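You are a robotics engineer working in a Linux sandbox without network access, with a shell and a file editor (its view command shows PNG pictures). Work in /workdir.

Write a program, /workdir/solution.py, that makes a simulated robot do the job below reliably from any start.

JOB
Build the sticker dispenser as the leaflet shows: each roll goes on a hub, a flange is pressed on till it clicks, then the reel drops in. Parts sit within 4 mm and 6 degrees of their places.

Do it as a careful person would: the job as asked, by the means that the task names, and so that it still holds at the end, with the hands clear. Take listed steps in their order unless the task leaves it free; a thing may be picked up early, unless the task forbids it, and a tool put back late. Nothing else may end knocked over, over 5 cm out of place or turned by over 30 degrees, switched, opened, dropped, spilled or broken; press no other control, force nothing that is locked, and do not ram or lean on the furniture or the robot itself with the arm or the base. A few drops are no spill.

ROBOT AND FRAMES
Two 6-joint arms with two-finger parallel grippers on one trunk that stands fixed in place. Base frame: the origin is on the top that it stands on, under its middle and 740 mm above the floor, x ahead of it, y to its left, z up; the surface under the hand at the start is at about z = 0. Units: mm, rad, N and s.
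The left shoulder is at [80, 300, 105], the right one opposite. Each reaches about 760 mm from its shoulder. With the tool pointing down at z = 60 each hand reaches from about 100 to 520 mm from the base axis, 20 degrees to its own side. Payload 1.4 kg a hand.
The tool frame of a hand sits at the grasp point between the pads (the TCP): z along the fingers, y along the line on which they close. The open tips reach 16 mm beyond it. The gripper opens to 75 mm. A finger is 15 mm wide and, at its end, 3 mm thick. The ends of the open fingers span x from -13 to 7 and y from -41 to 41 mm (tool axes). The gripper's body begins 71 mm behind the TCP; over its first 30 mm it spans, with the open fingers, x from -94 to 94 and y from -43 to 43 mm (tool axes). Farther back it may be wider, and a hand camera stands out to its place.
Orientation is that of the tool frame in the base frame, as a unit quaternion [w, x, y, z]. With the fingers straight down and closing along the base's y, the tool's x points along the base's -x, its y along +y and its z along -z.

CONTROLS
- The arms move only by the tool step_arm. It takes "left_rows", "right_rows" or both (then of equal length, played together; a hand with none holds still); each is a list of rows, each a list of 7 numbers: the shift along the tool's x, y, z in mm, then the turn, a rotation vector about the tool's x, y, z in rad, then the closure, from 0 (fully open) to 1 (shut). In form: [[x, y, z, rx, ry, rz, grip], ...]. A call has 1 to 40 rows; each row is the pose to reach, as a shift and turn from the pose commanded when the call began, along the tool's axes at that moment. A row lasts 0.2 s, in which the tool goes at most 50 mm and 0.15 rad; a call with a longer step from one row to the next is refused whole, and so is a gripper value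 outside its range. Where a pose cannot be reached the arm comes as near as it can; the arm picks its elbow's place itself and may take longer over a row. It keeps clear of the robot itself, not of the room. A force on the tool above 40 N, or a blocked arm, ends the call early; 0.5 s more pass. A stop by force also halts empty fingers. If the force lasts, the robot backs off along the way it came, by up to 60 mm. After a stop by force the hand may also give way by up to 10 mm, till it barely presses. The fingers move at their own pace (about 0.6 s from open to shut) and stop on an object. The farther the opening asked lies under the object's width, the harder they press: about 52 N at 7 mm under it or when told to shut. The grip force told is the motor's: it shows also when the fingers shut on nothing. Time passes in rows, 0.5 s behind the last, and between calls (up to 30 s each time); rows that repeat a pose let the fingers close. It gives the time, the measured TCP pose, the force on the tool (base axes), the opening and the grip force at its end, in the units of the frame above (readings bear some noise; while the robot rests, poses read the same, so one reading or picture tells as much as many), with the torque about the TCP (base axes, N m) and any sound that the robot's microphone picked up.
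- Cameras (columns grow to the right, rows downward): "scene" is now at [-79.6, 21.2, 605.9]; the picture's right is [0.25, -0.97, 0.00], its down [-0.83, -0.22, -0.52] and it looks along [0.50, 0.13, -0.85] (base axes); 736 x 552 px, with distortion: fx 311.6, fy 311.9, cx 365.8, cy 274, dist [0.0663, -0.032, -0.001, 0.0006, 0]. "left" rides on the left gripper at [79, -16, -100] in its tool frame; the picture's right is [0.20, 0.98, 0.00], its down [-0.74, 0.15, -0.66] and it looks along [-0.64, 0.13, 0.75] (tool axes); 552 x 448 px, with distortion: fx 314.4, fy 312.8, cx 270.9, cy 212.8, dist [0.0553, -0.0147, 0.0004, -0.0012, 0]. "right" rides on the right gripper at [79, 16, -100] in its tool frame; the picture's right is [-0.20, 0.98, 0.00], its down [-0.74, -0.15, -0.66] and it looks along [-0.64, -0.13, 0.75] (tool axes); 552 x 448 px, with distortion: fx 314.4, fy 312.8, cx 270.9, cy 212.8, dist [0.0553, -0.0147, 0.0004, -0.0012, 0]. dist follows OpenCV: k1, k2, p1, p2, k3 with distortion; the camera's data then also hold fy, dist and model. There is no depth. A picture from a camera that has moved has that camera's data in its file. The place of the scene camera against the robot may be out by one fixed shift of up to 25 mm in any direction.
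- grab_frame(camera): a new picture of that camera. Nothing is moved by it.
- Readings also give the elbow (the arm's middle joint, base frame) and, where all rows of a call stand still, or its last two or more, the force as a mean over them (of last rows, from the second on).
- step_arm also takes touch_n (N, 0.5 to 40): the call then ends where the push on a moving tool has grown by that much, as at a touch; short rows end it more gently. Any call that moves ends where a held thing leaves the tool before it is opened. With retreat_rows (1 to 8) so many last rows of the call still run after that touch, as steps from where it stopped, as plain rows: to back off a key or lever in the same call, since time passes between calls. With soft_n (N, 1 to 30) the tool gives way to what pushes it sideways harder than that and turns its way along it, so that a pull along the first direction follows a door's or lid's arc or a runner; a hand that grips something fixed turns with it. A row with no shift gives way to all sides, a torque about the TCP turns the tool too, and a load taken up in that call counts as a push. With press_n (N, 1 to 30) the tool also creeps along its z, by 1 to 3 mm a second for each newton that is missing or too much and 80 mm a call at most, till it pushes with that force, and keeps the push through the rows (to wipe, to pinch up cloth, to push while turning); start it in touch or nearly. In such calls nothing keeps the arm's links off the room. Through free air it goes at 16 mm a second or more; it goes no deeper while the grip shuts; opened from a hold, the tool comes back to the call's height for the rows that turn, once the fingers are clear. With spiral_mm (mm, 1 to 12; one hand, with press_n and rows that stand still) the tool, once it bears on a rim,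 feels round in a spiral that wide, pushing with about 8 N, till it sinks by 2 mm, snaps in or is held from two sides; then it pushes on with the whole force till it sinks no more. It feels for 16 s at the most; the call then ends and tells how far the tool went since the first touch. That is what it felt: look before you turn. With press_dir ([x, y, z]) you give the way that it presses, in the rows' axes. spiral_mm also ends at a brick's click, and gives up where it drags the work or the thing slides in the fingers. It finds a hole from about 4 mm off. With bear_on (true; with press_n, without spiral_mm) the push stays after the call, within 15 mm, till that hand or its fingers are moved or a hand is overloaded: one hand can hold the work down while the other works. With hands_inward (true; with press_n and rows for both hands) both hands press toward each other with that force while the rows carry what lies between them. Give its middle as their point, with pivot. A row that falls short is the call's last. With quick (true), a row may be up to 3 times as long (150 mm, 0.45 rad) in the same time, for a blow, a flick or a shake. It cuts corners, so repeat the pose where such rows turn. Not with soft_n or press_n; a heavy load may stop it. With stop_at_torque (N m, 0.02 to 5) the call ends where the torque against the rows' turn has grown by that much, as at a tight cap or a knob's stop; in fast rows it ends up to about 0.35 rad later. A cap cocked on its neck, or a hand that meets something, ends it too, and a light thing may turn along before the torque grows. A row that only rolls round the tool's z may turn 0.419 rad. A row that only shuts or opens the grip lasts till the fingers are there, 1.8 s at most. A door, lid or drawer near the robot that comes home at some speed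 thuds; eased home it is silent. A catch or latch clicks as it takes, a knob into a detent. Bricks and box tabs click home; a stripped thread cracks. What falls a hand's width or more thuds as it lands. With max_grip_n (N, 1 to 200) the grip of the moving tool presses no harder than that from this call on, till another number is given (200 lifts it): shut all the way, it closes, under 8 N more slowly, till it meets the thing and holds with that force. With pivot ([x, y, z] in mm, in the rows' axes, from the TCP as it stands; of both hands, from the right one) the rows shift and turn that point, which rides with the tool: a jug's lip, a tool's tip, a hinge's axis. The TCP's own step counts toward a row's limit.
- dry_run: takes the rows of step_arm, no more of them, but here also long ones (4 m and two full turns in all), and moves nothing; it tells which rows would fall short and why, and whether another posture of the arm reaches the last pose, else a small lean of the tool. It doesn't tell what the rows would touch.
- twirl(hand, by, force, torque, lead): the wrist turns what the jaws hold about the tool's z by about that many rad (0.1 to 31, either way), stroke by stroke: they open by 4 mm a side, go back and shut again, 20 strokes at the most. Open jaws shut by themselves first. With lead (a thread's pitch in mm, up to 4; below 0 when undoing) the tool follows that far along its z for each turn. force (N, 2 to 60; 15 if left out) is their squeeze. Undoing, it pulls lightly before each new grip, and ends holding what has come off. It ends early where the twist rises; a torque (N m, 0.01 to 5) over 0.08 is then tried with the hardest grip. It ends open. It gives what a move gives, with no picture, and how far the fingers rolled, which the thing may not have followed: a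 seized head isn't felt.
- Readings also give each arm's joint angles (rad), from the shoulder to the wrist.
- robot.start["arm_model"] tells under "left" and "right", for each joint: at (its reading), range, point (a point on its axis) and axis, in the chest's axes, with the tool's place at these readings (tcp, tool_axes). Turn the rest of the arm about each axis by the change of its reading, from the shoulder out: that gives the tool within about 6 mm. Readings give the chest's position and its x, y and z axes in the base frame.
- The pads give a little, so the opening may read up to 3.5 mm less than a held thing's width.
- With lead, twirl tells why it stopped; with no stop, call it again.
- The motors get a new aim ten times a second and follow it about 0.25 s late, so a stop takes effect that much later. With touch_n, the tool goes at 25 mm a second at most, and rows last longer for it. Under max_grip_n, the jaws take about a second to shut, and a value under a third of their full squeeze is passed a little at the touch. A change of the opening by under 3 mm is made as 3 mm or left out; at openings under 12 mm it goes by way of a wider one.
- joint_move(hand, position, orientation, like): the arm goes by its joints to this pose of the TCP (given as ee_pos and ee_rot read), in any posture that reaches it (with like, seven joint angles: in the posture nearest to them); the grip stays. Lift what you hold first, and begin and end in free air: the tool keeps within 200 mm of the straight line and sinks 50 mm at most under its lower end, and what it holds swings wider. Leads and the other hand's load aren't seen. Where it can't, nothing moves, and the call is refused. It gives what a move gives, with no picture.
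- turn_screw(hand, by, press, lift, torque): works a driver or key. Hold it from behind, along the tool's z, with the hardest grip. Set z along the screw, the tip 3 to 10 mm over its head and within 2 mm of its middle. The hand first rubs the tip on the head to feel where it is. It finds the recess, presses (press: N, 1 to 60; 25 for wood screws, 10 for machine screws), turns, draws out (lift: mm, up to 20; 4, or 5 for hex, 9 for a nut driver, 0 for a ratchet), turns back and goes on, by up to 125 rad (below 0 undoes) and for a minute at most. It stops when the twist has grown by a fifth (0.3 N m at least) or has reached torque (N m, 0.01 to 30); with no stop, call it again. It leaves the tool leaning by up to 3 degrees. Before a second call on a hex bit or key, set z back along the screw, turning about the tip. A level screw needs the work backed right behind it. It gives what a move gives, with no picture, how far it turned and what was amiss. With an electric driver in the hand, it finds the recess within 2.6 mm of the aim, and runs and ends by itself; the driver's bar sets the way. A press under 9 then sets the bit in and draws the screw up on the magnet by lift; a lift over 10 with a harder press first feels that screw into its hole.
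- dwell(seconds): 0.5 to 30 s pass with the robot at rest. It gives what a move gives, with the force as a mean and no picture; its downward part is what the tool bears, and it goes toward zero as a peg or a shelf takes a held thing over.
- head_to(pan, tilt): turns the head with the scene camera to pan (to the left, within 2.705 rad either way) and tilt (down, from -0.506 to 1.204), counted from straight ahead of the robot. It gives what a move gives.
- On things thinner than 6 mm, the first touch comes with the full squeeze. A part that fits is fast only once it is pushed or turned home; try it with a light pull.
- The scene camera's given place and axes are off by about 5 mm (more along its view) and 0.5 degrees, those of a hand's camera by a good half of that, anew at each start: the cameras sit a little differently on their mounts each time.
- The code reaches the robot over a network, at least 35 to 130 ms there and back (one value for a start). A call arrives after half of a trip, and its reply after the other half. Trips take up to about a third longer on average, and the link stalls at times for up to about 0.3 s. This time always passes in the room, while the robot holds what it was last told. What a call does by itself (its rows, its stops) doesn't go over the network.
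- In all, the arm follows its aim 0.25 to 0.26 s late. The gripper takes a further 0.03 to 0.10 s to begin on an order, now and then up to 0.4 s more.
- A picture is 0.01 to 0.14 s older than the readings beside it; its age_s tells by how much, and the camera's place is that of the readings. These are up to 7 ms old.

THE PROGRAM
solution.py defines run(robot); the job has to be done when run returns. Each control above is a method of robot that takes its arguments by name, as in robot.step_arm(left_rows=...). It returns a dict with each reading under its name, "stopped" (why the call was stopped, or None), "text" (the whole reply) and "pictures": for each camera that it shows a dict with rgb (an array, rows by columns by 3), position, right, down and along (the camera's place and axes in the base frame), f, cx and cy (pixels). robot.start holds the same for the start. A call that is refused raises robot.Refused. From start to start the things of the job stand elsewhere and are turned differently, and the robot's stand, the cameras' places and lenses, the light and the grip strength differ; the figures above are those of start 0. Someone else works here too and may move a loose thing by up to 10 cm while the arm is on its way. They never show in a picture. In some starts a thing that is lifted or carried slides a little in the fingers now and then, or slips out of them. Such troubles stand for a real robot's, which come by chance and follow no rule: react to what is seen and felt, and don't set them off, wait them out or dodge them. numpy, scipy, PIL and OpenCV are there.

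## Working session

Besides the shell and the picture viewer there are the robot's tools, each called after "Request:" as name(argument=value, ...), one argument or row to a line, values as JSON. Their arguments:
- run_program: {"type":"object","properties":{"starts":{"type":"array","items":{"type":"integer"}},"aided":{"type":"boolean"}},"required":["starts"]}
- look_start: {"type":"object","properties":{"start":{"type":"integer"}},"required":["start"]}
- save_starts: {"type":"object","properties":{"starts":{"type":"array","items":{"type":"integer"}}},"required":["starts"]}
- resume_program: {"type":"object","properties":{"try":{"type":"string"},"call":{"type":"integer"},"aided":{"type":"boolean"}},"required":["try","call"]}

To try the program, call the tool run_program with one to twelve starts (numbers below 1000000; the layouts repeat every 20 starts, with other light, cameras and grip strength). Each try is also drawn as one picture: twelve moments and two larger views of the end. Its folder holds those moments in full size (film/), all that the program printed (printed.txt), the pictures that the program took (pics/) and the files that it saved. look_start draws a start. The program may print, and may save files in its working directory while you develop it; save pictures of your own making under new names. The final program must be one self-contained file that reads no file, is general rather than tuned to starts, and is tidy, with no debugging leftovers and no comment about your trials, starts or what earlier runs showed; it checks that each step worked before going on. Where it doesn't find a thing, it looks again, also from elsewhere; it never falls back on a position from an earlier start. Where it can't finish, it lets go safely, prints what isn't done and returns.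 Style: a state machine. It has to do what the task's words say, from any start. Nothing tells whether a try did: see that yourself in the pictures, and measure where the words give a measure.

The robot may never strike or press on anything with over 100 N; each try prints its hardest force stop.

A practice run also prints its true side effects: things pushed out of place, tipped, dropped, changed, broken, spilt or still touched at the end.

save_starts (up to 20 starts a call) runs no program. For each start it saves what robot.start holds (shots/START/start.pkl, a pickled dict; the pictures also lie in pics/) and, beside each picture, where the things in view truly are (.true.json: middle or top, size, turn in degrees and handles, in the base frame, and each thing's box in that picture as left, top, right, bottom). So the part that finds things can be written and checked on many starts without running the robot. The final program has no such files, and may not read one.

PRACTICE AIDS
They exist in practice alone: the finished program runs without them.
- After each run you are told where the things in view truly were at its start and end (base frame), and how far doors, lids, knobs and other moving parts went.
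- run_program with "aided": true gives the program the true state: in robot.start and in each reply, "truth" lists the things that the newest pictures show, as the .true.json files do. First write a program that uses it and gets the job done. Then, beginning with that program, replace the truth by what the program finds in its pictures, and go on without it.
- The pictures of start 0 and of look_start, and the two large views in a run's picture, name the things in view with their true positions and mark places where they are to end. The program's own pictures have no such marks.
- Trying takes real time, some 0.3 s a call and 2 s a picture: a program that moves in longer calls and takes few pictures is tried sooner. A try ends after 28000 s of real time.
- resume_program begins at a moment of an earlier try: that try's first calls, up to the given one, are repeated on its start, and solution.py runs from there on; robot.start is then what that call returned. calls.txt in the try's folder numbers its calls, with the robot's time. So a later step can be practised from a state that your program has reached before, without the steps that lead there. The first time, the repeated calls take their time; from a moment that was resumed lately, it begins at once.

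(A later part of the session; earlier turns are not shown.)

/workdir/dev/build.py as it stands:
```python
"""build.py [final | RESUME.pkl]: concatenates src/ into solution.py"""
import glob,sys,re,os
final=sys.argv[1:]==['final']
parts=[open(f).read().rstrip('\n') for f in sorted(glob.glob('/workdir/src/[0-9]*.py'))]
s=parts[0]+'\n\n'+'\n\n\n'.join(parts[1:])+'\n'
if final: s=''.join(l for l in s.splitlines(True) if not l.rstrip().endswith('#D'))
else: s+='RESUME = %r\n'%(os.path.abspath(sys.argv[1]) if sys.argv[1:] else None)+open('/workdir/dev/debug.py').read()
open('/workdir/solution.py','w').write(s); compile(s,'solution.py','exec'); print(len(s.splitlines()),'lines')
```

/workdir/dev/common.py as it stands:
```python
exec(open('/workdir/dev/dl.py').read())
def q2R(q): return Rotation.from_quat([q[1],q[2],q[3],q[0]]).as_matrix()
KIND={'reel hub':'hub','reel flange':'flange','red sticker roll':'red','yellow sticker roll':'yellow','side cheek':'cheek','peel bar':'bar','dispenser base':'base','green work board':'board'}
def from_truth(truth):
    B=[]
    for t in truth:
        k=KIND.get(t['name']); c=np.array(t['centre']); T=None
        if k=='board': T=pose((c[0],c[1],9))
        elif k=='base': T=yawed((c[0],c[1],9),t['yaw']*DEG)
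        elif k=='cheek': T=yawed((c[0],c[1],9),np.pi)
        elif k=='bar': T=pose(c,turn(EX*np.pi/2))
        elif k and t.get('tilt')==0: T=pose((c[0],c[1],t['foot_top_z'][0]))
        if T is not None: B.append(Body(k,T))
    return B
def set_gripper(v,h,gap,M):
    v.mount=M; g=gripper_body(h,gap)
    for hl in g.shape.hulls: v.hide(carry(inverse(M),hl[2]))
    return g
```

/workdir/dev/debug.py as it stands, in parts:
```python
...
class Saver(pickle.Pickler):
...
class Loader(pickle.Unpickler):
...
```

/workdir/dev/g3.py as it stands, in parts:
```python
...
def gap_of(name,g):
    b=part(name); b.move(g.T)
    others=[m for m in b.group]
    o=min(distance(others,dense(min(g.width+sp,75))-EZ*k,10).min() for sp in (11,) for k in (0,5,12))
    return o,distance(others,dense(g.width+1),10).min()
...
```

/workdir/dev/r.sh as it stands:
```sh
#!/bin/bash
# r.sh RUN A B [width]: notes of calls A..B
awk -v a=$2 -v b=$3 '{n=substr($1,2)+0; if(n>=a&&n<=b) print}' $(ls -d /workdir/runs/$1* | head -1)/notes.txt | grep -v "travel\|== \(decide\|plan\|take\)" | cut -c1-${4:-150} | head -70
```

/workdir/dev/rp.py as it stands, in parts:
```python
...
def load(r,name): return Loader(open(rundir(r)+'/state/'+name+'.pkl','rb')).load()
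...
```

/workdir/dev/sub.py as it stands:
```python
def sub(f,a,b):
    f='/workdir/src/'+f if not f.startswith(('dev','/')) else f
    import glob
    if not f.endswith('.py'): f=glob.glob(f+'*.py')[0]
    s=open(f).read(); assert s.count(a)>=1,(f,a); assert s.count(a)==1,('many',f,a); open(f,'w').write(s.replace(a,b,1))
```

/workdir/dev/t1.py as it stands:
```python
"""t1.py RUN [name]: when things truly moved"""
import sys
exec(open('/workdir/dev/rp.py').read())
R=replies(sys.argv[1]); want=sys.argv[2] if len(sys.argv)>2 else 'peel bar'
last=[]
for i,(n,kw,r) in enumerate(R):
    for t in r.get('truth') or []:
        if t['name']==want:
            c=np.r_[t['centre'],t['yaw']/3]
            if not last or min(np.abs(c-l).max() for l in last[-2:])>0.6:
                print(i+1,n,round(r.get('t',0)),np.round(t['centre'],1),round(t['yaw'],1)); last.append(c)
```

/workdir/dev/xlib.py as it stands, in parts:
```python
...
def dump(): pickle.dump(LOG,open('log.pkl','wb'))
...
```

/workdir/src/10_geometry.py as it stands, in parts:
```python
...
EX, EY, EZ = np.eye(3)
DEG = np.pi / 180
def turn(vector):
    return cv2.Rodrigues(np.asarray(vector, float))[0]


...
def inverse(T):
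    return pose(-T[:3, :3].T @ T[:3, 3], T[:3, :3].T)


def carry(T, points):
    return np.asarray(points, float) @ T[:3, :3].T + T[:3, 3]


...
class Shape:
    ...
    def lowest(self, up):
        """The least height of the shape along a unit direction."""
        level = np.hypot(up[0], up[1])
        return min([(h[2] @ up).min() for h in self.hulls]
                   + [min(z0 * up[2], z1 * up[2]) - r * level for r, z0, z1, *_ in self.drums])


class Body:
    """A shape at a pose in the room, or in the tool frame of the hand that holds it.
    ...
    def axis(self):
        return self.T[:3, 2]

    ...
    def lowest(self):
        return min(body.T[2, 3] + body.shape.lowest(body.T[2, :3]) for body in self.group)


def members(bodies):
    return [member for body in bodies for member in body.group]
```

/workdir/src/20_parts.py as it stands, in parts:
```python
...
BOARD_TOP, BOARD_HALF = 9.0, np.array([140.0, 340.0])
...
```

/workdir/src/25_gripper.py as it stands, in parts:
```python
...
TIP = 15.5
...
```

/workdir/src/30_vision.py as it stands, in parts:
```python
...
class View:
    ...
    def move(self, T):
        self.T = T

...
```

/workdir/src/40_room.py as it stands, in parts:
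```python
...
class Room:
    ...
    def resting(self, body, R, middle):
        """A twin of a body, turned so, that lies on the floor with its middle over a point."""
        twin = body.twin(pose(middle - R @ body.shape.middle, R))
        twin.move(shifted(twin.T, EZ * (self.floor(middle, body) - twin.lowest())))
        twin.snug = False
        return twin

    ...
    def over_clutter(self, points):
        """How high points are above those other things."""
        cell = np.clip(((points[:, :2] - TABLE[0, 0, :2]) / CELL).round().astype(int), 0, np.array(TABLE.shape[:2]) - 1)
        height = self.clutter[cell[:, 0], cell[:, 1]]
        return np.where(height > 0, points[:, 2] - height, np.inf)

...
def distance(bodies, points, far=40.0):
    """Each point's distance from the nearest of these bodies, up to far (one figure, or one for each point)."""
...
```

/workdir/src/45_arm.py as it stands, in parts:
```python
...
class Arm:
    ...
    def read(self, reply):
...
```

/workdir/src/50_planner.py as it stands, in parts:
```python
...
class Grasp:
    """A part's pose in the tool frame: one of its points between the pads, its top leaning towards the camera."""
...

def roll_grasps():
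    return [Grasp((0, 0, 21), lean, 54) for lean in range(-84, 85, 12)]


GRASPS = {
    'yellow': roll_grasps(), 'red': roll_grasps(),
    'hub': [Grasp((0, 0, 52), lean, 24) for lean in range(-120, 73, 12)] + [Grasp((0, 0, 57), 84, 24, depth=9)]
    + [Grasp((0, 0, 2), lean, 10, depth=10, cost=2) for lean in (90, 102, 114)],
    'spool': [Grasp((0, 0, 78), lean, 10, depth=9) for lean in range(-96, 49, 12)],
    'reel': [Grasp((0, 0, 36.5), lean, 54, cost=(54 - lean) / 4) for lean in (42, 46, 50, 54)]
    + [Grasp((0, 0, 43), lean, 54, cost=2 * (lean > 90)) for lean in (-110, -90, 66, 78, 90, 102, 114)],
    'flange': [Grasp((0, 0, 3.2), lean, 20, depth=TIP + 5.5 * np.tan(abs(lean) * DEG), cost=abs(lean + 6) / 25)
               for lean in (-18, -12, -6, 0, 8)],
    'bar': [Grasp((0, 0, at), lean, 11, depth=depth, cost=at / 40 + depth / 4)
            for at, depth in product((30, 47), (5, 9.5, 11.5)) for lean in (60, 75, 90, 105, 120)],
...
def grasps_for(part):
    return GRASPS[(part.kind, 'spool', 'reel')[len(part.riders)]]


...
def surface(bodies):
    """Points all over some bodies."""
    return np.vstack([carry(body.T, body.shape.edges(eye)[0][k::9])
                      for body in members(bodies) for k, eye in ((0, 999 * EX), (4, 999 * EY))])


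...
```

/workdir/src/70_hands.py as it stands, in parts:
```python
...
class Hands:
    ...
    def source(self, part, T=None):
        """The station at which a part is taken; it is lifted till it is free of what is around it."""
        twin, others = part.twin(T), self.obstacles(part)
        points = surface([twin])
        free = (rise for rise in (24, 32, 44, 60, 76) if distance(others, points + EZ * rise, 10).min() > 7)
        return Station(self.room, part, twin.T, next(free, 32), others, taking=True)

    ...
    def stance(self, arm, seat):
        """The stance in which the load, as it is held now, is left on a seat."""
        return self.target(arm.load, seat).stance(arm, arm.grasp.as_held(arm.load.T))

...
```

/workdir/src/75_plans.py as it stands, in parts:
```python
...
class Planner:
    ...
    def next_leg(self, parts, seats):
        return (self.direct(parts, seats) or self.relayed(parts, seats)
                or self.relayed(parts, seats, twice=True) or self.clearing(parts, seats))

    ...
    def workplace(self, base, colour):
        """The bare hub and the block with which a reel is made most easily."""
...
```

```bash
cd /workdir; cat src/25_gripper.py src/35_kinematics.py; cat dev/g3.py
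```

```text
# ---------------------------------------------------------------- the gripper

SIDE = {'left': 1.0, 'right': -1.0}
OPEN = 75.0
TIP = 15.5


@lru_cache(maxsize=64)
def gripper_shape(hand, gap):
    """Fingers and rail in the tool frame. The finger on the camera's side has a long bracket."""
    shape, near = Shape(), -SIDE[hand]
    for s in (1, -1):
        def at(*points):
            return [(x, s * (y + gap / 2), z) for x, y, z in points]
        tip, nail, knuckle, root = at((5.3, 0, TIP), (5.3, 2.75, TIP), (5.5, 7.55, -11.8), (5.7, 20.7, -43.5))
        pad, heel, corner, back = at((5.4, 0, 1.7), (5.7, 2.8, -45), (-5.7, 0, TIP), (-18.15, 0, 1.7))
        rear = at((-46.5, 1.95, -29.6))[0]
        shape.lines += [(tip, nail), (nail, knuckle), (knuckle, root), (tip, pad), (pad, heel),
                        (tip, corner), (corner, back), (back, rear)]
        shape.hull([tip, nail, knuckle, pad, corner, back] + at((-5.7, 2.75, TIP), (-30, 7.5, -11.8)), BLACK)
        shape.hull([knuckle, root, pad, heel, back] + at((-30, 7.5, -11.8), (-56, 2.6, -40), (-56, 20, -43.5)), BLACK)
        shape.hull(at(*product((5.7, -66), (3, 21), [-43.5]), *product((5.7, -94), (3, 21), (-53, -61.9))), BLACK)
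        if s == near:
            shape.lines.append(at((5.7, 4, -61.9), (5.7, 19, -61.9)))
            shape.hull(at(*product((-40, -88), (-36, 22), (-63.5, -71))), BLACK)
        else:
            shape.lines.append(at((5.7, -28, -63.5), (5.7, -3, -63.5)))
            shape.hull(at(*product((5.7, -40), (-36, 22), (-63.5, -71))), BLACK)
    if gap > 60:
        shape.lines.append(((-1.9, near * 4, -70), (-1.9, near * 34, -70)))
    return shape.box((-88, -1.9), (-45, 45), (-92, -70.1), BLACK, False).done(1.0)


def gripper_body(hand, gap):
    body = Body('gripper', np.eye(4), shape=gripper_shape(hand, round(gap * 2) / 2))
    body.held = True
    return body


@lru_cache(maxsize=64)
def hand_cloud(hand, gap):
    """Points (tool frame) that stand for the hand, and how far each is to stay from things."""
    points = []
    for s, z in product((1, -1), (TIP, 12, 8, 4, 0, -4, -8, -13, -19, -26, -35, -44, -54, -62)):
        back = np.interp(z, (-54, -44, -29.6, TIP), (-91.5, -70, -46.5, -5.7))
        outer = np.interp(z, (-62, -43.5, -11.8, TIP), (21, 21, 7.5, 2.75))
        for x in np.linspace(5.5, back, 3 + int((5.5 - back) / 12)):
            for y in (np.interp(z, (-45, 1.7), (2.8, 0)), outer):
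                points.append((x, s * (gap / 2 + y), z, np.interp(z, (-60, -10), (3, 0))))
    for x, y in product(np.linspace(-86, 2, 8), np.linspace(-42, 42, 7)):
        points.append((x, y, -69, 8))
    for x, y in product((-86, 2), np.linspace(-42, 42, 7)):
        points.append((x, y, -86, 9))
    side = -SIDE[hand]
    points += [(-44, 0, -115, 38), (-44, 0, -145, 38), (-44, 0, -180, 46),
               (85, 16 * side, -108, 29), (55, 10 * side, -125, 22), (20, 5 * side, -125, 22)]
    points = np.array(points, float)
    return points[:, :3], points[:, 3]
# ---------------------------------------------------------------- the arms' geometry

LOW = np.array([-2.583, -1.536, 0.035, -1.536, 0.035, -2.059])
HIGH = np.array([3.019, 2.059, 3.054, 1.536, 3.107, 2.059])
UPPER, FORE, BEND, WRIST, HAND, CRANK = 264.0, 252.24, 0.2402, 73.9, 166.4, 44.0
HAND_BALLS = np.array([(-24, 3, -47, 66), (-51, -4, -86, 67), (86, -22, -116, 9)], float)
MAST = np.array([(0, 0, 0), (-200, 0, 600)], float)
DOWN, SHOULDER = np.diag([-1.0, 1.0, -1.0]), np.eye(6)[1]


def foot_of(side):
    return np.array([60, 300 * side, 105.0])


def skeleton(side, q):
    """Shoulder, elbow and the wrist's two joints at these joint angles, and the tool's pose."""
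    heading = turn(-EZ * side * q[0])
    pitches = np.array([q[1], q[1] + q[2] - BEND, q[1] + q[2] + q[3]])
    links = np.c_[np.sin(pitches), np.zeros(3), np.cos(pitches)] * [[UPPER], [FORE], [WRIST]]
    points = foot_of(side) + np.cumsum(np.vstack([20 * EX, links]), 0) @ heading.T
    R = heading @ turn(EY * pitches[2]) @ turn(-EX * side * (q[4] - np.pi / 2)) @ turn(-EZ * side * q[5])
    return points, pose(points[3] + R @ [CRANK, 0, HAND], R)


def joint_angles(side, T):
    """The joint angles for tool poses (any number of them); NaN where the arm is too short."""
    R = T[..., :3, :3]
    x, y, z = np.moveaxis(T[..., :3, 3] - R @ [CRANK, 0, HAND] - foot_of(side), -1, 0)
    heading = np.arctan2(y, x)
    c, s = np.cos(heading)[..., None], np.sin(heading)[..., None]
    out, across = c * R[..., 0, :] + s * R[..., 1, :], c * R[..., 1, :] - s * R[..., 0, :]
    pitch = (np.arctan2(out[..., 2], R[..., 2, 2]) + 1) % (2 * np.pi) - 1
    u, v = np.hypot(x, y) - 20 - WRIST * np.sin(pitch), z - WRIST * np.cos(pitch)
    cosine = (u * u + v * v - UPPER ** 2 - FORE ** 2) / (2 * UPPER * FORE)
    elbow = np.arccos(np.where(abs(cosine) <= 1, cosine, np.nan))
    lean = np.arctan2(u, v) - np.arctan2(FORE * np.sin(elbow), UPPER + FORE * np.cos(elbow))
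    return np.stack([-side * heading, lean, elbow + BEND, pitch - lean - elbow - BEND,
                     np.pi / 2 + side * np.arcsin(np.clip(across[..., 2], -1, 1)),
                     -side * np.arctan2(across[..., 0], across[..., 1])], -1)


def slack(q):
    """How far joint angles are from their ends, and the elbow from being straight; below 0 out of reach."""
    room = np.minimum(np.minimum(q - LOW, HIGH - q).min(-1), q[..., 2] - BEND - 0.25)
    return np.nan_to_num(room, nan=-1.0)


def from_segment(points, a, b):
    along = np.clip(((points - a) * (b - a)).sum(-1) / ((b - a) ** 2).sum(-1), 0, 1)
    return np.linalg.norm(points - a - along[..., None] * (b - a), axis=-1)


def elbow_room(q):
    """How far the hand is from its own arm and from the mast, by the wide measure that the robot goes by."""
    flat = np.nan_to_num(q).reshape(-1, 6)
    pitches = np.cumsum(flat[:, 1:4], 1) - [0, BEND, 0]
    links = np.stack([np.sin(pitches), 0 * pitches, np.cos(pitches)], 2) * [[UPPER], [FORE], [WRIST]]
    R = Rotation.from_euler('YXZ', np.c_[pitches[:, 2], np.pi / 2 - flat[:, 4], -flat[:, 5]]).as_matrix()
    balls = np.moveaxis(R @ (HAND_BALLS[:, :3] + [CRANK, 0, HAND]).T, 2, 0) + links.sum(1) + 20 * EX
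    c, s = np.cos(flat[:, 0]), np.sin(flat[:, 0])
    mast = [np.stack([c * x - s * y, s * x + c * y, z + 0 * c], 1) for x, y, z in MAST - foot_of(1)]
    room = np.min([from_segment(balls, 20 * EX, 20 * EX + links[:, 0]) - 52,
                   from_segment(balls, 0 * EZ, -105 * EZ) - 68, from_segment(balls, *mast) - 64], axis=0)
    return (room - HAND_BALLS[:, 3:]).min(0).reshape(q.shape[:-1])


def tilted(p, heading, tilt):
    """A tool pose with the fingers down, then tipped forward by tilt, then turned to a heading."""
    return pose(p, turn(EZ * heading) @ turn(-EY * tilt) @ DOWN)


def arm_balls(side, q):
    """Centres and radii of a chain of balls that covers an arm."""
    points, T = skeleton(side, q)
    chain = np.vstack([foot_of(side) * [1, 1, 0.2], points, carry(T, [(-44, 0, -90), (-10, 0, -20)])])
    return chain, np.array([52, 50, 58, 44, 44, 68, 58])
exec(open('/workdir/dev/rp.py').read())
def dense(gap):
    P=[]
    for z in np.arange(TIP,-62,-0.7):
        back=np.interp(z,(-53,-44,-29.6,TIP),(-94,-72,-46.5,-5.7)); outer=np.interp(z,(-62,-43.5,-11.8,TIP),(21,21,7.5,2.75))
        for x in np.linspace(5.5,back,int((5.5-back)/1.5)+2):
            for y in (np.interp(z,(-45,1.7),(2.8,0)),outer): P+=[(x,gap/2+y,z),(x,-gap/2-y,z)]
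    return np.array(P)
def part(name):
    b=Body('hub' if name in('spool','reel') else name,np.eye(4))
    if name in('spool','reel'): b.riders=[Body('yellow',pose(ROLL_SEAT*EZ))]+[Body('flange',pose(FLANGE_SEAT*EZ))]*(name=='reel')
    return b
def gap_of(name,g):
    b=part(name); b.move(g.T)
    others=[m for m in b.group]
    o=min(distance(others,dense(min(g.width+sp,75))-EZ*k,10).min() for sp in (11,) for k in (0,5,12))
    return o,distance(others,dense(g.width+1),10).min()
if __name__=='__main__':
  for name,gs in GRASPS.items():
    if name!='red': print(name,[(g.lean,*[round(float(v),1) for v in gap_of(name,g)]) for g in gs if min(np.array(gap_of(name,g))-(3,-0.3))<0])
  for z in (52,55,57):
    for depth in (7,10): print(z,depth,[(l,*[round(float(v),1) for v in gap_of('hub',Grasp((0,0,z),l,24,depth=depth))]) for l in (60,72,84,96,108,120)])
```

```bash
cd /workdir; cat src/45_arm.py
```

```text
# ---------------------------------------------------------------- the arms

class Trouble(Exception):
    """A step did not work. The state machine looks at the room again and goes on from there."""


class Arm:
    """One arm: its readings, what the pictures have taught about its errors, and its moves.

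    error holds six joint offsets, a shift of the whole arm, a shift of the camera on the tool,
    and a twist that stands for play and flex and fades as the arm moves on.
    """

    FLEETING = np.r_[0.6, 0.6, 0.6, np.full(3, 0.2 * DEG)] ** 2
    LAG = np.array([0.25, 0.42, 0.45, 0.38, 0.25, 0.25]) * DEG
    STIFFNESS = np.array([80, 90, 90, 15, 12, 12]) * 1e3

    def __init__(self, robot, name):
        self.robot, self.name, self.side = robot, name, SIDE[name]
        self.error, self.cov, self.q, self.heard = np.zeros(18), np.zeros((18, 18)), None, set()
        self.read(robot.start)
        self.aim, self.anchored, self.sag, self.closure = self.q, False, np.zeros(6), 0.0
        self.load, self.grasp, self.width, self.mishaps = None, None, 0.0, Counter()
        self.given = inverse(skeleton(self.side, self.q)[1]) @ View(robot.start['pictures'][name]).T
        self.mount, self.mounts = self.given, []
        # The joints' offsets turn the hand by degrees, but in the middle of its range shift it little.
        usual = joint_angles(self.side, tilted((390, 300 * self.side, 90), 0, 0))
        mix = np.eye(18)
        mix[6:9, :6] = -self.sensitivity(usual, np.eye(4))[:3, :6]
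        sizes = np.r_[np.array([1, 1, 1.2, 2.6, 2.2, 2.8]) * DEG, 10, 10, 5, 3.5, 2, 4, np.sqrt(self.FLEETING)]
        self.cov = mix @ np.diag(sizes ** 2) @ mix.T

    def read(self, reply):
        q = np.array(reply[self.name + '_joint angles'])[[0, 1, 3, 4, 5, 6]]
        if self.q is not None and abs(q - self.q).max() > 0.002:
            keep = np.r_[np.ones(12), np.full(6, 0.9 * np.exp(-abs(q - self.q).max() / 0.2))]
            self.error *= keep
            self.cov = self.cov * np.outer(keep, keep) + np.diag((1 - keep ** 2) * np.r_[np.zeros(12), self.FLEETING])
        self.q, self.gap, self.reply = q, reply[self.name + '_finger_gap'], reply
        self.force = np.array(reply[self.name + '_force'])
        self.heard.update(sound for sound in ('snap', 'click', 'pop') if sound in reply.get('text', ''))

    @property
    def clicked(self):
        return bool(self.heard & {'snap', 'click'})

    def carrier(self, q, error):
        """The pose that a tool would have on which the camera sat as given."""
        T = skeleton(self.side, q + error[:6])[1] @ pose(error[9:12])
        return nudged(T, error[12:] + np.r_[error[6:9], 0, 0, 0], T[:3, 3])

    def sensitivity(self, q, mount):
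        """The twist of a thing on the tool for each error."""
        T = self.carrier(q, self.error) @ mount
        return np.array([twist_to(T, self.carrier(q, self.error + 1e-4 * e) @ mount, T[:3, 3]) for e in np.eye(18)]).T * 1e4

    def pose_at(self, q):
        return self.carrier(q, self.error) @ self.given @ inverse(self.mount)

    @property
    def T(self):
        """Where the tool truly is."""
        return self.pose_at(self.q)

    def joints(self, T):
        """The readings at which the tool is truly at T (any number of poses)."""
        T = T @ self.mount @ inverse(self.given)
        T[..., :3, :3] = turn(-self.error[15:]) @ T[..., :3, :3]
        T[..., :3, 3] -= self.error[6:9] + self.error[12:15] + T[..., :3, :3] @ self.error[9:12]
        return joint_angles(self.side, T) - self.error[:6]

    def picture(self):
        """A picture from this hand, placed by the readings."""
        view = View(self.robot.grab_frame(camera=self.name)['pictures'][self.name])
        gripper = gripper_body(self.name, self.gap)
        if self.gap > 70 and len(self.mounts) < 9:
            self.find_fingers(view, gripper)
        H = self.sensitivity(self.q, self.given)
        view.T, view.mount, view.cov = self.T @ self.mount, self.mount, H @ self.cov @ H.T
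        for _, _, corners in gripper.shape.hulls:
            view.hide(carry(inverse(self.mount), corners))
        view.load = [gripper] + [self.load] * bool(self.load)
        return view

    def find_fingers(self, view, gripper):
        """Learns from the fingers' edges how the camera sits on the tool."""
        view.mount, gripper.cov = self.given, spread((3.5, 2, 4), 0.3)
        match = fit(view, gripper, [], reach=(5, 3, 2))
        if match.edges > 0.35:
            self.mounts.append(twist_to(np.eye(4), match.T, gripper.centre))
            self.mount = inverse(nudged(np.eye(4), np.median(self.mounts, 0), gripper.centre)) @ self.given

    def learn(self, before, view, cov):
        """Takes in that the camera was found at view.T, with this covariance, rather than at before."""
        gain = self.cov @ self.sensitivity(self.q, self.given).T @ np.linalg.inv(view.cov)
        self.error += gain @ twist_to(before, view.T, before[:3, 3])
        self.cov = self.cov - gain @ (view.cov - cov) @ gain.T
        self.cov = (self.cov + self.cov.T) / 2 + np.diag(np.r_[np.full(6, 0.01 * DEG), np.full(12, 0.0)] ** 2)

    # -------- moves

    def anchor(self):
        """Gives the arm a command in absolute terms, from which later rows are counted."""
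        q = np.clip(self.q, LOW + 0.02, HIGH - 0.02)
        T = skeleton(self.side, q)[1]
        try:
            self.read(self.robot.joint_move(hand=self.name, position=T[:3, 3].tolist(), like=np.insert(q, 2, 0).tolist(),
                                            orientation=np.roll(Rotation.from_matrix(T[:3, :3]).as_quat(), 1).tolist()))
            self.anchored = True
        except self.robot.Refused:
            self.anchored = False
        self.aim = q

    def play(self, path, **options):
        """Commands joint angles, a row for each. Returns why the arm was stopped, or None."""
        for k in range(0, len(path), 40):
            back = inverse(skeleton(self.side, self.aim)[1])
            steps = [back @ skeleton(self.side, q)[1] for q in path[k:k + 40]]
            rows = [[*T[:3, 3].tolist(), *turn_vector(T[:3, :3]).tolist(), self.closure] for T in steps]
            self.read(self.robot.step_arm(**{self.name + '_rows': rows}, **options))
            self.aim = path[k:k + 40][-1]
            if self.reply['stopped'] or 'out of reach' in self.reply['text']:
                self.aim, self.anchored, self.sag = self.q, False, np.zeros(6)
            if self.reply['stopped']:
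                return self.reply['stopped']
        return None

    def drive(self, corners, pace=30.0):
        """Goes through joint angles in rows of pace mm, leading each joint by its friction's lag."""
        path, last, moved = [], self.aim, corners[0] - self.q
        lead = self.LAG * (np.tanh(moved / (0.12 * DEG)) + np.tanh(moved / (1.5 * DEG))) / 2
        self.sag = self.sag * np.exp(-abs(corners[-1] - self.q).max() / 0.5)
        for before, q in zip(corners[:1] + corners, corners):
            lead = np.clip(lead + 0.6 * (q - before), -self.LAG, self.LAG)
            path += self.rows(last, q + lead + self.sag, pace)
            last = path[-1]
        return self.play(path)

    def rows(self, start, end, pace):
        return list(np.clip(np.linspace(start, end, 2 + int(span(self.side, start, end) / pace))[1:], LOW + 0.003, HIGH - 0.003))

    def line(self, goal, start=None):
        """Joint angles along the straight way of the tool to a pose."""
        start = self.T if start is None else start
        twist = twist_to(start, goal, start[:3, 3])
        count = 1 + int(np.linalg.norm(twist[:3]) / 6 + np.linalg.norm(twist[3:]) / 0.06)
        path = self.joints(np.array([nudged(start, twist * (k + 1) / count, start[:3, 3]) for k in range(count)]))
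        if slack(path).min() < -0.03:
            raise Trouble('a move is out of reach')
        return list(path)

    def glide(self, goal, pace=10.0):
        return self.drive(self.line(goal), pace)

    def push(self, goal, point, force):
        """Aims so far beyond a pose that a point on the tool pushes there with a force."""
        q = self.joints(goal)
        give = self.sensitivity(q, pose(point))[:3, :6].T @ force / self.STIFFNESS
        return self.play(self.rows(self.aim, q + give + self.sag, 4))

    def lean_against(self, goal, gain):
        """Learns from what is left of the way to a pose how far the joints sag."""
        self.sag = np.clip(self.sag + gain * np.nan_to_num(self.joints(goal) - self.q), -1.5 * DEG, 1.5 * DEG)

    def miss(self, goal, point):
        """The shift of a point on the tool (given in its frame) and the turn that are left to a pose."""
        return twist_to(self.T, goal, carry(self.T, point))

    def settle(self, goal, point, within=1.0, tries=4):
        """Corrects by the readings till a point on the tool is where it belongs."""
        for _ in range(tries):
            if np.linalg.norm(self.miss(goal, point) * [1, 1, 0.8, 30, 30, 30]) < within:
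                return
            if self.glide(goal) or np.linalg.norm(self.miss(goal, point)[:3]) > 9:
                raise Trouble('the %s hand does not get to its place' % self.name)
            self.lean_against(goal, 0.3)

    def lower_load(self):
        """Goes straight down, as far as the arm reaches, till the load touches something."""
        drop = self.load.twin(self.T @ self.load.T).lowest() + 5
        path = self.joints(np.array([shifted(self.T, -EZ * down) for down in np.arange(0, max(drop, 1), 5)]))
        self.play(self.rows(self.aim, self.q, 10) + [q for q in path if slack(q) > 0], touch_n=12)

    def forget_load(self):
        """Returns the load, with its pose given in the room again."""
        part, self.load = self.load, None
        part.move(self.T @ part.T)
        for body in part.group:
            body.held = False
        part.cov, part.inspected = spread(1.5, 2), False
        return part

    def set_gap(self, gap, **options):
        self.closure = float(np.clip(1 - gap / OPEN, 0, 1))
        return self.play([self.aim] * 2, **options)


def span(side, a, b):
    """The length of the way between two sets of joint angles; turns count by what a row allows."""
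    poses = [skeleton(side, a + (b - a) * f)[1] for f in np.linspace(0, 1, 2 + int(abs(b - a).max() / 0.25))]
    steps = np.array([twist_to(A, B, A[:3, 3]) for A, B in zip(poses, poses[1:])])
    return max(np.linalg.norm(steps[:, :3], axis=1).max(), 310 * np.linalg.norm(steps[:, 3:], axis=1).max()) * len(steps)
```

```bash
cd /workdir; cat > dev/c1.py <<'E'
"""coverage map: cheapest stance for a part on the table"""
import sys
exec(open('/workdir/dev/rp.py').read())
job=load('032_start52','job_decide0310'); room=job.room
kind=sys.argv[1]
exec(sys.argv[2] if len(sys.argv)>2 else '')
part=Body(kind,np.eye(4)); room.placed=[part]; room.leaflet=None; room.clutter*=0
xs=np.arange(-20,621,40); ys=np.arange(-700,21,40)
print('    ',*['%4d'%y for y in ys])
for x in xs[::-1]:
    row=[]
    for y in ys:
        part.move(room.resting(part,np.eye(3),np.array([x,y,0.])).T)
        st=job.hands.source(part)
        c=min(st.stance(a,g).cost+g.cost for a in job.arms for g in grasps_for(part))
        row.append('%4.0f'%c if c<99 else '   .')
    print('%4d'%x,*row)
print(job.arms[1].error[6:9],job.arms[0].error[6:9])
E
time python3 dev/c1.py flange; python3 dev/c1.py flange "GRASPS['flange']+=[Grasp((0, 0, 3.2), lean, 20, depth=TIP + 5.5 * np.tan(abs(lean) * DEG), cost=abs(lean + 6) / 25) for lean in (-42,-30,20,32)]"
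```

```text
     -700 -660 -620 -580 -540 -500 -460 -420 -380 -340 -300 -260 -220 -180 -140 -100  -60  -20   20
 620    .    .    .    .    .    .    .    .    .    .    .    .    .    .    .    .    .    .    .
 580    .    .    .    .    .    .    .    .    .    5    5    5    .    .    .    .    .    .    .
 540    .    .    .    .    .    4    3    3    3    3    3    3    3    3    3    5    .    .    .
 500    .    .    .    4    3    3    3    3    3    3    3    3    3    3    3    3    3    5    .
 460    .    .    3    3    3    3    3    3    3    3    3    3    3    3    3    3    3    3    3
 420    .    3    3    3    3    3    3    3    3    3    3    2    2    2    2    2    2    2    2
 380    3    3    3    3    3    3    3    3    3    3    3    2    2    2    .    .    2    2    2
 340    3    3    3    3    3    3    3    3    3    3    3    2    2    2    2    2    2    2    2
 300    3    3    3    3    3    3    3    3    3    3    3    2    2    2    2    3    2    2    2
 260    3    3    3    3    3    3    3    3    3    3    3    2    2    2    3    .    2    2    2
 220    3    3    3    3    3    3    3    3    3    3    3    2    2    2    2    2    2    2    2
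 180    3    3    3    3    3    3    3    3    3    4    4    3    2    2    2    2    2    2    3
 140    3    3    3    3    3    3    3    3    7    .    .    .   11    4    3    3    3    4    4
 100    3    3    3    3    3    3    3    5    .    .    .    .    .    3    3    3    3    3    3
  60    3    3    3    3    3    3    3    8    .    .    .    .    .    3    3    4    7    .    .
  20    3    3    3    3    3    3    3    6    .    .    .    .    .    6    3    8    .    .    .
 -20    3    3    3    3    3    3    3    4    .    .    .    .    4    3    5    .    .    .    .
[-8.8 -4.  -3.9] [-30.6   1.1   0.4]
     -700 -660 -620 -580 -540 -500 -460 -420 -380 -340 -300 -260 -220 -180 -140 -100  -60  -20   20
 620    .    .    .    5    5    5    5    4    4    4    4    4    4    5    5    5    5    5    .
 580    .    5    5    5    4    4    4    4    4    4    4    4    4    4    4    4    5    5    5
 540    5    5    5    4    4    4    3    3    3    3    3    3    3    3    3    4    4    4    4
 500    5    4    4    4    3    3    3    3    3    3    3    3    3    3    3    3    3    4    4
 460    4    4    3    3    3    3    3    3    3    3    3    3    3    3    3    3    3    3    3
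 420    4    3    3    3    3    3    3    3    3    3    3    2    2    2    2    2    2    2    2
 380    3    3    3    3    3    3    3    3    3    3    3    2    2    2    .    .    2    2    2
 340    3    3    3    3    3    3    3    3    3    3    3    2    2    2    2    2    2    2    2
 300    3    3    3    3    3    3    3    3    3    3    3    2    2    2    2    3    2    2    2
 260    3    3    3    3    3    3    3    3    3    3    3    2    2    2    3    .    2    2    2
 220    3    3    3    3    3    3    3    3    3    3    3    2    2    2    2    2    2    2    2
 180    3    3    3    3    3    3    3    3    3    4    4    3    2    2    2    2    2    2    3
 140    3    3    3    3    3    3    3    3    5    8    .    .    6    4    3    3    3    4    4
 100    3    3    3    3    3    3    3    4    .    .    .    .    .    3    3    3    3    3    3
  60    3    3    3    3    3    3    3    5    .    .    .    .    .    3    3    4    5   11    7
  20    3    3    3    3    3    3    3    4    .    .    .    .    .    4    3    6    .    .    .
 -20    3    3    3    3    3    3    3    4    9    .    .    5    4    3    4    9    .    .    .
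[-8.8 -4.  -3.9] [-30.6   1.1   0.4]
real	0m39.069s
user	0m39.102s
sys	0m0.064s
```

```bash
cd /workdir; python3 - <<'E'
exec(open('/workdir/dev/sub.py').read())
sub('50',"""def roll_grasps():
    return [Grasp((0, 0, 21), lean, 54) for lean in range(-84, 85, 12)]
""","""def roll_grasps():
    return [Grasp((0, 0, 21), lean, 54) for lean in range(-84, 85, 12)]


def flange_grasp(lean, aside, cost=0.0):
    \"\"\"The boss between the fingertips, whose lowest corner is just above the disc and so far aside of the axis.\"\"\"
    x, z = np.copysign(1, lean) * (aside - 5.5 * np.cos(lean * DEG)), 3.2 + 5.5 * abs(np.sin(lean * DEG))
    return Grasp((x, 0, z), lean, 20, depth=TIP, cost=cost + abs(lean + 6) / 25)
""")
sub('50',"""    'flange': [Grasp((0, 0, 3.2), lean, 20, depth=TIP + 5.5 * np.tan(abs(lean) * DEG), cost=abs(lean + 6) / 25)
               for lean in (-18, -12, -6, 0, 8)],
""","""    'flange': [flange_grasp(lean, 5.6) for lean in (-18, -12, -6, 0, 8)]
    + [flange_grasp(lean, aside, cost=2) for lean, aside in ((-42, 0.5), (-30, 2), (20, 1), (30, 0))],
""")
E
python3 dev/build.py; cat > /tmp/x.py <<'E'
exec(open('/workdir/dev/g3.py').read().split("if __name__")[0])
for g in GRASPS['flange']:
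    I=inverse(g.T); print(g.lean, carry(I,[(5.5,0,TIP),(-5.5,0,TIP)]).round(1).tolist(), np.round(gap_of('flange',g),1))
for lean in (-18,8):
    g=Grasp((0, 0, 3.2), lean, 20, depth=TIP + 5.5 * np.tan(abs(lean) * DEG)); print(carry(inverse(g.T),[(5.5,0,TIP),(-5.5,0,TIP)]).round(1).tolist())
E
python3 /tmp/x.py
```

```text
2608 lines
-18 [[-5.6, 0.0, 3.2], [4.9, 0.0, 6.6]] [0.2 0.2]
-12 [[-5.6, 0.0, 3.2], [5.2, 0.0, 5.5]] [0.2 0.2]
-6 [[-5.6, 0.0, 3.2], [5.3, 0.0, 4.3]] [0.2 0.2]
0 [[-5.4, 0.0, 3.2], [5.6, 0.0, 3.2]] [0.2 0.2]
8 [[-5.3, 0.0, 4.7], [5.6, 0.0, 3.2]] [0.2 0.2]
-42 [[-0.5, 0.0, 3.2], [7.7, 0.0, 10.6]] [0.2 0.2]
-30 [[-2.0, 0.0, 3.2], [7.5, 0.0, 8.7]] [0.2 0.2]
20 [[-9.3, 0.0, 7.0], [1.0, 0.0, 3.2]] [0.1 0.1]
30 [[-9.5, 0.0, 8.7], [-0.0, 0.0, 3.2]] [0.1 0.1]
[[-5.8, 0.0, 3.2], [4.7, 0.0, 6.6]]
[[-5.3, 0.0, 4.7], [5.6, 0.0, 3.2]]
```

```bash
cd /workdir; cat > dev/c2.py <<'E'
"""moved parts: is a way found?"""
import sys,time
exec(open('/workdir/dev/rp.py').read())
def note(*a): pass
rng=np.random.default_rng(int(sys.argv[1])); N=int(sys.argv[2])
states=[]
for r in sorted(glob.glob('/workdir/runs/032*')):
    seen=set()
    for f in sorted(glob.glob(r+'/state/job_take*.pkl')):
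        j=Loader(open(f,'rb')).load()
        if j.step not in seen and j.current.part.kind in('hub','yellow','red','flange') and not j.current.part.riders and not j.current.part.snug:
            seen.add(j.step); states.append(f)
print(len(states)); bad=0
for n in range(N):
    f=states[rng.integers(len(states))]; job=Loader(open(f,'rb')).load(); room=job.room; part=job.current.part
    for _ in range(50):
        a=rng.uniform(0,7); c=part.centre+rng.uniform(55,100)*np.array([np.cos(a),np.sin(a),0])
        R=turn(EZ*rng.uniform(0,7))@turn(EY*rng.choice([110.5,110.5,38.2])*DEG) if part.kind=='hub' else np.eye(3)
        twin=room.resting(part,R,c); pts=surface([twin])
        others=[b for b in members(room.bodies)+room.posts if b is not part]
        edge=abs(abs(carry(inverse(room.board.T),c)[:2])-BOARD_HALF)
        if distance(others,pts[pts[:,2]>twin.lowest()+2],10).min()>0.9+0*3 and distance([o for o in others if o is not room.board],pts,10).min()>6 and room.over_clutter(pts).min()>0 and 20<c[0]<560: break
    else: continue
    part.move(twin.T); t=time.time()
    if part.kind=='hub' and job.step.startswith('the hub'):
        job.workplace=job.planner.workplace(job.base,job.step.split()[-2]); job.parts,job.seats=[job.workplace[0]],[job.workplace[1]]
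    plan=job.planner.next_leg(job.parts,job.seats)
    if not plan or time.time()-t>12:
        bad+=not plan; print('FAIL' if not plan else 'slow',f[14:],job.step,part.kind,c.round(),'%.0fs'%(time.time()-t),flush=True)
        if not plan: Saver(open('/tmp/bad_%s_%d.pkl'%(sys.argv[1],n),'wb')).dump(job); print('  saved',n)
print('bad',bad,'of',N)
E
(timeout 560 python3 dev/c2.py 1 110 > /tmp/c2a.txt 2>&1 &) ; timeout 560 python3 dev/c2.py 2 110 > /tmp/c2b.txt 2>&1; cat /tmp/c2a.txt /tmp/c2b.txt
```

```text
64
FAIL 032_start41/state/job_take0256.pkl the hub for the red roll hub [333. 348.  47.] 3s
  saved 31
bad 1 of 110
```

```bash
cd /workdir; sleep 5; cat /tmp/c2a.txt; echo; cat /tmp/c2b.txt; ls /tmp/bad*; for s in 41:"no free way" 45:"does not get" 56:"does not get" 54:"out of reach" 53:slipped; do r=032_start${s%%:*}; grep -n "TROUBLE" runs/$r/notes.txt | cut -c1-120; done
```

```text
64
bad 0 of 110

64
FAIL 032_start41/state/job_take0256.pkl the hub for the red roll hub [333. 348.  47.] 3s
  saved 31
bad 1 of 110
/tmp/bad_2_31.pkl
166:[154 248s] TROUBLE there is no free way for the right arm
113:[94 160s] TROUBLE the right hand does not get to its place
201:[176 305s] TROUBLE the left hand does not get to its place
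233:[216 317s] TROUBLE a move is out of reach
161:[142 221s] TROUBLE the yellow has slipped in the fingers
195:[167 254s] TROUBLE the yellow has slipped in the fingers
```

```bash
cd /workdir; dev/r.sh 032_start53 128 172 150; python3 dev/t1.py runs/032_start53 'yellow sticker roll' | head -30
```

```text
[128 200s]   look 43 r [-0.  -0.2 -0.2] [-0.  -0.  -0.1] brfh
[128 200s] == verify (202/319)
[128 200s] left hub True True true [-185.   -40.    45.5] err [-0.4  0.3 -0.8]
[129 200s]   overview 44
[129 200s] PLAN the yellow roll | yellow [ 430.7 -619.6   25.4] right lean -24 cost 5.14 to [337.9 -75.1  33. ] hub
[131 206s]   look 45 r [-0.2  0.1 -0.4] [-0.  -0.1 -0.2] y yellow[0.9 4.9 1.5]
[132 206s]   overview 46
[132 206s] PLAN the yellow roll | yellow [ 432.2 -614.8   26.8] right lean -24 cost 4.87 to [337.9 -75.1  33. ] hub
[134 209s]   look 47 r [0.3 0.6 0.5] [ 0.  -0.1  0. ] y
[134 209s] take miss 36.0 [ 0.8 -1.   1.4] [-0.5 -0.1  0.3]
[138 214s] at grasp [-0.1 -0.7  0.2]
[139 216s] gap 52.3 54 21.6
[141 218s]   look 48 r [-0.7 -0.2 -0.6] [-0.   0.  -0.1] y
[141 218s] == bring (217/338)
[142 221s] REPLY step_arm stopped in row 6 (right hand): the held thing left the tool; the commanded pose is now the measured one stopped in row 6 (ri
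[142 221s] TROUBLE the yellow has slipped in the fingers
[142 221s] == recover (220/341)
[148 232s]   overview 49 NEW yellow[ 451. -633.   20.]
[149 232s]   overview 50
[151 236s]   look 51 r [-0.2 -0.4  0.3] [-0.1  0.  -0. ] y yellow*[-5.2  5.7  4.7]
[152 236s]   overview 52
[152 236s] PLAN the yellow roll | yellow [ 445.6 -627.4   24.8] right lean -36 cost 6.08 to [337.9 -75.1  33. ] hub
[154 239s]   look 53 r [-0.1 -0.   0.2] [-0.  -0.2 -0.1] y
[154 239s] take miss 36.0 [ 0.7 -2.5  1. ] [-0.4 -0.1 -0.6]
[156 240s]   look 54 r [ 1.6  2.  -1.2] [0.  0.1 0.2] y
[156 240s] take miss 22 [-2.5  0.7 -0.4] [0.2 0.  2.2]
[158 242s]   look 55 r [-0.8 -0.2  0.1] [ 0.   0.1 -0. ] y
[159 242s]   overview 56
[159 242s] PLAN the yellow roll | yellow [ 445.4 -627.9   24.7] right lean -36 cost 6.08 to [337.9 -75.1  33. ] hub
[161 244s]   look 57 r [-0.6 -0.5 -0.4] [-0.  0. -0.] y
[161 244s] take miss 36.0 [-0.3  0.8 -1.8] [ 0.2  0.1 -0.1]
[163 247s] at grasp [-1.1  0.6 -0. ]
[164 249s] gap 51.9 54 21.1
[166 251s]   look 58 r [ 0.5  1.2 -0.9] [ 0.1 -0.   0. ] y yellow[-1.  -0.3  0. ]
[166 251s] == bring (247/375)
[167 254s] REPLY step_arm stopped in row 7 (right hand): the held thing left the tool; the commanded pose is now the measured one stopped in row 7 (ri
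[167 254s] TROUBLE the yellow has slipped in the fingers
[167 254s] == recover (250/378)
[171 262s]   overview 59 NEW yellow[ 479. -580.   30.]
[172 262s]   overview 60
1 step_arm 10 [ 427. -625.   27.] -156.0
140 step_arm 218 [ 426. -623.   47.] -157.0
141 grab_frame 0 [ 426. -623.   48.] -157.0
142 step_arm 221 [ 441. -637.   25.] -156.0
164 step_arm 249 [ 442. -637.   26.] -156.0
165 step_arm 251 [ 440. -635.   45.] -156.0
167 step_arm 254 [ 473. -591.   30.] -147.0
183 step_arm 278 [ 473. -590.   30.] -147.0
184 step_arm 280 [ 471. -589.   50.] -147.0
186 step_arm 286 [329. -89. 159.] -66.0
188 step_arm 288 [332. -87. 123.] -67.0
190 step_arm 289 [333. -86. 122.] -67.0
192 step_arm 292 [333. -86. 113.] -67.0
194 step_arm 297 [334. -86.  54.] -70.0
222 step_arm 330 [334. -86.  53.] -70.0
242 step_arm 359 [335. -86.  54.] -70.0
243 step_arm 361 [334. -85.  72.] -70.0
244 grab_frame 0 [335. -85.  72.] -70.0
245 step_arm 371 [ 377. -199.  270.] -157.0
246 step_arm 373 [ 388. -219.  144.] -177.0
248 step_arm 376 [ 393. -219.   95.] 179.0
250 step_arm 378 [ 393. -221.   97.] -177.0
252 step_arm 380 [ 394. -221.   97.] -177.0
253 grab_frame 0 [ 394. -222.   97.] -177.0
254 step_arm 381 [ 394. -221.   96.] -177.0
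255 step_arm 382 [ 394. -222.   96.] -178.0
258 step_arm 384 [ 393. -223.   97.] -177.0
264 step_arm 389 [ 394. -222.   97.] -176.0
266 step_arm 392 [ 394. -224.   97.] -176.0
268 step_arm 394 [ 392. -223.   99.] -178.0
```

```bash
cd /workdir; dev/r.sh 032_start45 88 100 150; echo; dev/r.sh 032_start56 166 186 150; echo; dev/r.sh 032_start54 203 232 150; echo;  dev/r.sh 032_start41 146 160 150
```

```text
[89 150s]   look 32 r [-0.2 -0.3  0.1] [ 0.1  0.  -0.1] y yellow[-0.4 -0.1 -1.6]
[89 150s] == bring (155/246)
[91 156s]   look 33 r [ 0.5 -0.1  0. ] [-0.1 -0.1 -0.1] y
[91 156s] bring [ 0.  0. -0.] [-0.  0. -0.]
[93 159s]   look 34 r [ 0.6 -0.2  0.4] [-0.1 -0.1  0. ] y
[93 159s] == insert (165/258)
[94 160s] TROUBLE the right hand does not get to its place
[94 160s] == recover (168/260)
[97 166s]   look 35 r [0.9 0.1 0.7] [ 0.  -0.3 -0.1] y
[97 166s] == bring (178/272)
[99 167s]   look 36 r [-0.  -0.2 -0.2] [-0.1 -0.  -0.1] yf flange*[ 5.   8.3 11.4]
[99 167s] == bring (180/280)
[100 167s]   overview 37 MOVED flange[278. 366.  15.]

[167 286s] at grasp [ 0.2 -0.1  1.5]
[168 288s] gap 53.4 54 22.0
[170 290s]   look 60 l [ 0.5 -0.4 -0.2] [ 0.3 -0.   0.1] hbf hub[-1.2 -0.5  1.7]
[170 290s] == bring (300/421)
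[173 301s]   look 61 l [-0.7  0.1 -1.3] [ 0.5  0.1 -0.1] h hub[0.4 0.4 0.4]
[173 301s] bring [-0.4 -0.   0.5] [0.1 0.  0.1]
[175 304s]   look 62 l [-0.6 -1.6  0.6] [ 0.  -0.2 -0.1] hbB hub[-0.1  0.4 -1.4]
[175 304s] == insert (325/449)
[176 305s] TROUBLE the left hand does not get to its place
[176 305s] == recover (329/453)
[179 311s]   look 63 l [-0.4 -1.5 -0.8] [ 0.2 -0.2 -0.2] hbB hub[-0.2 -0.5  1.4]
[179 311s] == bring (341/465)
[181 312s]   look 64 l [ 1.3  0.6 -0.9] [ 0.2 -0.1  0.1] hbB
[181 312s] bring [-0.2 -0.3  0. ] [0. 0. 0.]
[183 314s]   look 65 l [-1.6 -0.8 -0.6] [ 0.1  0.1 -0.1] hbB
[183 314s] == insert (346/472)

[205 306s]   look 70 r [ 0.2  0.  -0.1] [ 0.  -0.1 -0. ] h
[205 306s] align [ 0.1  1.2 -0.6] -> [ 0.   0.8 -0.7] [ 0.4 -0.1  0.2]
[207 308s]   look 71 r [ 0.  -0.  -0.1] [-0.  -0.1  0. ] h
[207 308s] entered 5 4.8 of 0.0 [4.5 7.  3.7] spot [0.8 0.5 0. ] off [-0.6  1.2  0. ]
[209 310s]   look 72 r [-0.8 -0.1 -0.7] [-0.1  0.   0.1] h
[209 310s] align [-0.3  0.4 -1.5] -> [ 0.5  0.4 -0.8] [-0.2  0.3  0. ]
[211 312s]   look 73 r [ 0.2  0.  -0. ] [ 0.  -0.1 -0. ] h
[211 312s] entered 6 3.1 of 0.0 [-1.2 -2.6  2.4] spot [0.8 0.5 0. ] off [ 0.4 -0.7  0. ]
[213 313s]   look 74 r [0.7 0.1 0.2] [ 0.  -0.1 -0. ] h
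[213 313s] align [ 0.1  0.2 -1.6] -> [-0.6  0.1 -1.8] [-0.1  0.  -0. ]
[215 315s]   look 75 r [0.5 0.  0.1] [ 0.  -0.1 -0.1] h
[215 315s] entered 7 4.03 of 0.0 [-0.2 -4.2  2.6] spot [-1.   0.9  0. ] off [1.5 0.1 0. ]
[216 317s] == lower (377/512)
[216 317s] TROUBLE a move is out of reach
[216 317s] == recover (377/512)
[219 323s]   look 76 r [-0.9 -1.6 -0.7] [-0.3  0.1 -0.2] h hub[-0.3 -0.5  3.3]
[219 323s] == bring (387/523)
[221 324s]   look 77 r [-1.8 -0.1 -1.4] [-0.2  0.1  0.3] h
[221 324s] bring [ 0.1  0.1 -0. ] [-0.1  0.1  0. ]
[223 326s]   look 78 r [0.4 0.  0.1] [ 0.  -0.1 -0. ] h
[223 326s] == insert (393/531)
[225 327s]   look 79 r [0.8 0.  0.5] [ 0.1 -0.1 -0.1] h hub[ 0.4  0.6 -3.3]
[225 327s] align [ 0.  -0.   2.2] -> [-1.6 -0.9 -2.1] [-0.9  0.9  0. ]
[227 329s]   look 80 r [-0.5 -0.  -0.5] [-0. -0.  0.] h
[227 329s] entered 0 3.58 of 0.0 [-4.6 -9.2  1.1] spot [-0.3 -0.2  0. ] off [ 1.7 -0.5  0. ]
[229 331s]   look 81 r [0.6 0.  0.2] [ 0.1 -0.1 -0.1] h
[229 331s] align [-1.   0.6 -1.2] -> [-1.9  0.4 -1.5] [-0.3  0.3 -0. ]
[231 332s]   look 82 r [0.4 0.  0.1] [-0.  -0.1  0. ] h
[231 332s] entered 1 4.09 of 0.0 [1.5 0.2 3. ] spot [-0.3 -0.2  0. ] off [1.3 0.4 0. ]

[146 237s] press 7 None -0.58 [-0.2 -1.5  5.2] [ 0.6 -0.3 -0. ] [-0.1 -0.  -0.1]
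[147 239s] == release (236/372)
[150 242s]   look 50 r [-0.5  0.5  0.6] [-0.1 -0.2  0. ] bBhy yellow*[-0.8  0.6 -0.1]
[150 242s] == verify (239/376)
[150 242s] left yellow True True [348.8  38.6] [1.1 0.3] true [-157.3   41.8   44.5] err [ 0.5  0.6 -0.5]
[151 242s]   overview 51
[153 248s]   look 52 r [-0.6 -0.3 -0.8] [-0.1  0.2 -0.2] f
[154 248s]   overview 53
[154 248s] PLAN the flange on the yellow roll | flange [ 103.9 -116.7    6. ] right lean -12 cost 8.01 to [350.4 -45.6  77. ] hub
[154 248s] TROUBLE there is no free way for the right arm
[154 248s] == recover (244/386)
[157 261s]   overview 54
[158 261s]   overview 55
[158 261s] PLAN the flange on the yellow roll | flange [282.3 534.7   6. ] left lean -18 cost 8.23 to [350.4 -45.6  77. ] hub
[160 265s]   look 56 l [ 1.7 -0.4 -0.2] [-0.1 -0.2  0.2] f flange[-0.7  0.6 -0.2]
[160 265s] take miss 36.0 [-1.3  3.9  0.9] [ 0.4  0.1 -0.1]
```

```bash
cd /workdir; dev/r.sh 032_start54 172 192 150 | grep -v "  look"; python3 dev/t1.py runs/032_start54 'yellow sticker roll' | awk '$1>170 && $1<250' | head -40; dev/r.sh 032_start54 232 250 150 | grep -v "  look"
```

```text
[173 272s] at grasp [ 0.1  0.5 -0.1]
[174 274s] gap 51.9 54 21.1
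[176 276s] == bring (290/414)
[178 283s] bring [-0.2  1.4  0.7] [-0.4  0.2 -0.1]
[180 286s] == insert (315/440)
[181 286s] align [-0.8  0.7 -1.3] -> [-0.9  0.7 -1.3] [-0.3  0.5  0.1]
[183 288s] entered 0 3.99 of 0.0 [1.1 1.9 2.1] spot [-0.3 -0.2  0. ] off [ 0.6 -0.3  0. ]
[187 291s] align [-1.1  0.5 -1.4] -> [-1.4  0.4 -1.4] [-0.2  0.4  0.1]
[189 293s] entered 1 4.4 of 0.0 [4.5 6.1 5.4] spot [-1.4 -0.9  0. ] off [0.9 0.8 0. ]
[192 295s] align [-1.  -0.7 -2.1] -> [-1.1 -0.8 -2. ] [-0.4  0.4 -0. ]
175 step_arm 276 [333. -56.  76.] 30.0
177 step_arm 283 [153.  67.  69.] 136.0
179 step_arm 286 [157.  67.  38.] 135.0
182 step_arm 288 [157.  68.  36.] 135.0
184 step_arm 290 [157.  67.  36.] 135.0
193 step_arm 297 [156.  67.  36.] 135.0
203 step_arm 305 [158.  68.  38.] 135.0
204 step_arm 306 [158.  68.  36.] 135.0
218 step_arm 323 [158.  68.  57.] 135.0
220 step_arm 324 [156.  68.  41.] 135.0
222 step_arm 326 [159.  69.  41.] 134.0
224 step_arm 327 [159.  68.  36.] 134.0
226 step_arm 329 [158.  69.  36.] 134.0
227 grab_frame 0 [159.  69.  36.] 134.0
228 step_arm 331 [158.  68.  36.] 134.0
230 step_arm 332 [158.  69.  36.] 134.0
232 step_arm 334 [158.  68.  37.] 134.0
234 step_arm 335 [157.  68.  37.] 134.0
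236 step_arm 337 [157.  69.  37.] 134.0
239 step_arm 339 [156.  69.  37.] 134.0
240 step_arm 340 [155.  68.  37.] 134.0
244 step_arm 343 [155.  69.  37.] 134.0
248 step_arm 346 [155.  68.  36.] 134.0
[235 335s] align [-1.2 -0.2 -1.5] -> [-1.5 -0.  -1.1] [-0.6  0.5 -0.1]
[237 337s] entered 2 4.28 of 0.0 [-0.2 -2.1  1.6] spot [-0.3 -0.2  0. ] off [-0.4  0.5  0. ]
[241 340s] align [-0.7 -0.9 -1.8] -> [-0.6 -0.9 -1.5] [-0.6  0.4 -0.1]
[243 342s] entered 3 4.08 of 0.0 [-2.3 -8.1  1.6] spot [-1.4 -0.9  0. ] off [-0.8  0.9  0. ]
[245 343s] align [-1.4 -1.1 -1.6] -> [-0.6 -1.2 -0.7] [-0.2  0.3  0. ]
[247 345s] entered 4 2.91 of 0.0 [-0.6  1.5  4.1] spot [-1.4 -0.9  0. ] off [0.2 0.4 0. ]
[247 345s] == release (428/572)
[250 349s] == verify (432/577)
[250 349s] left hub True False [264.6 116.3] true [  62.  -220.    27.5] err [-0.4  0.7 -4.5]
```

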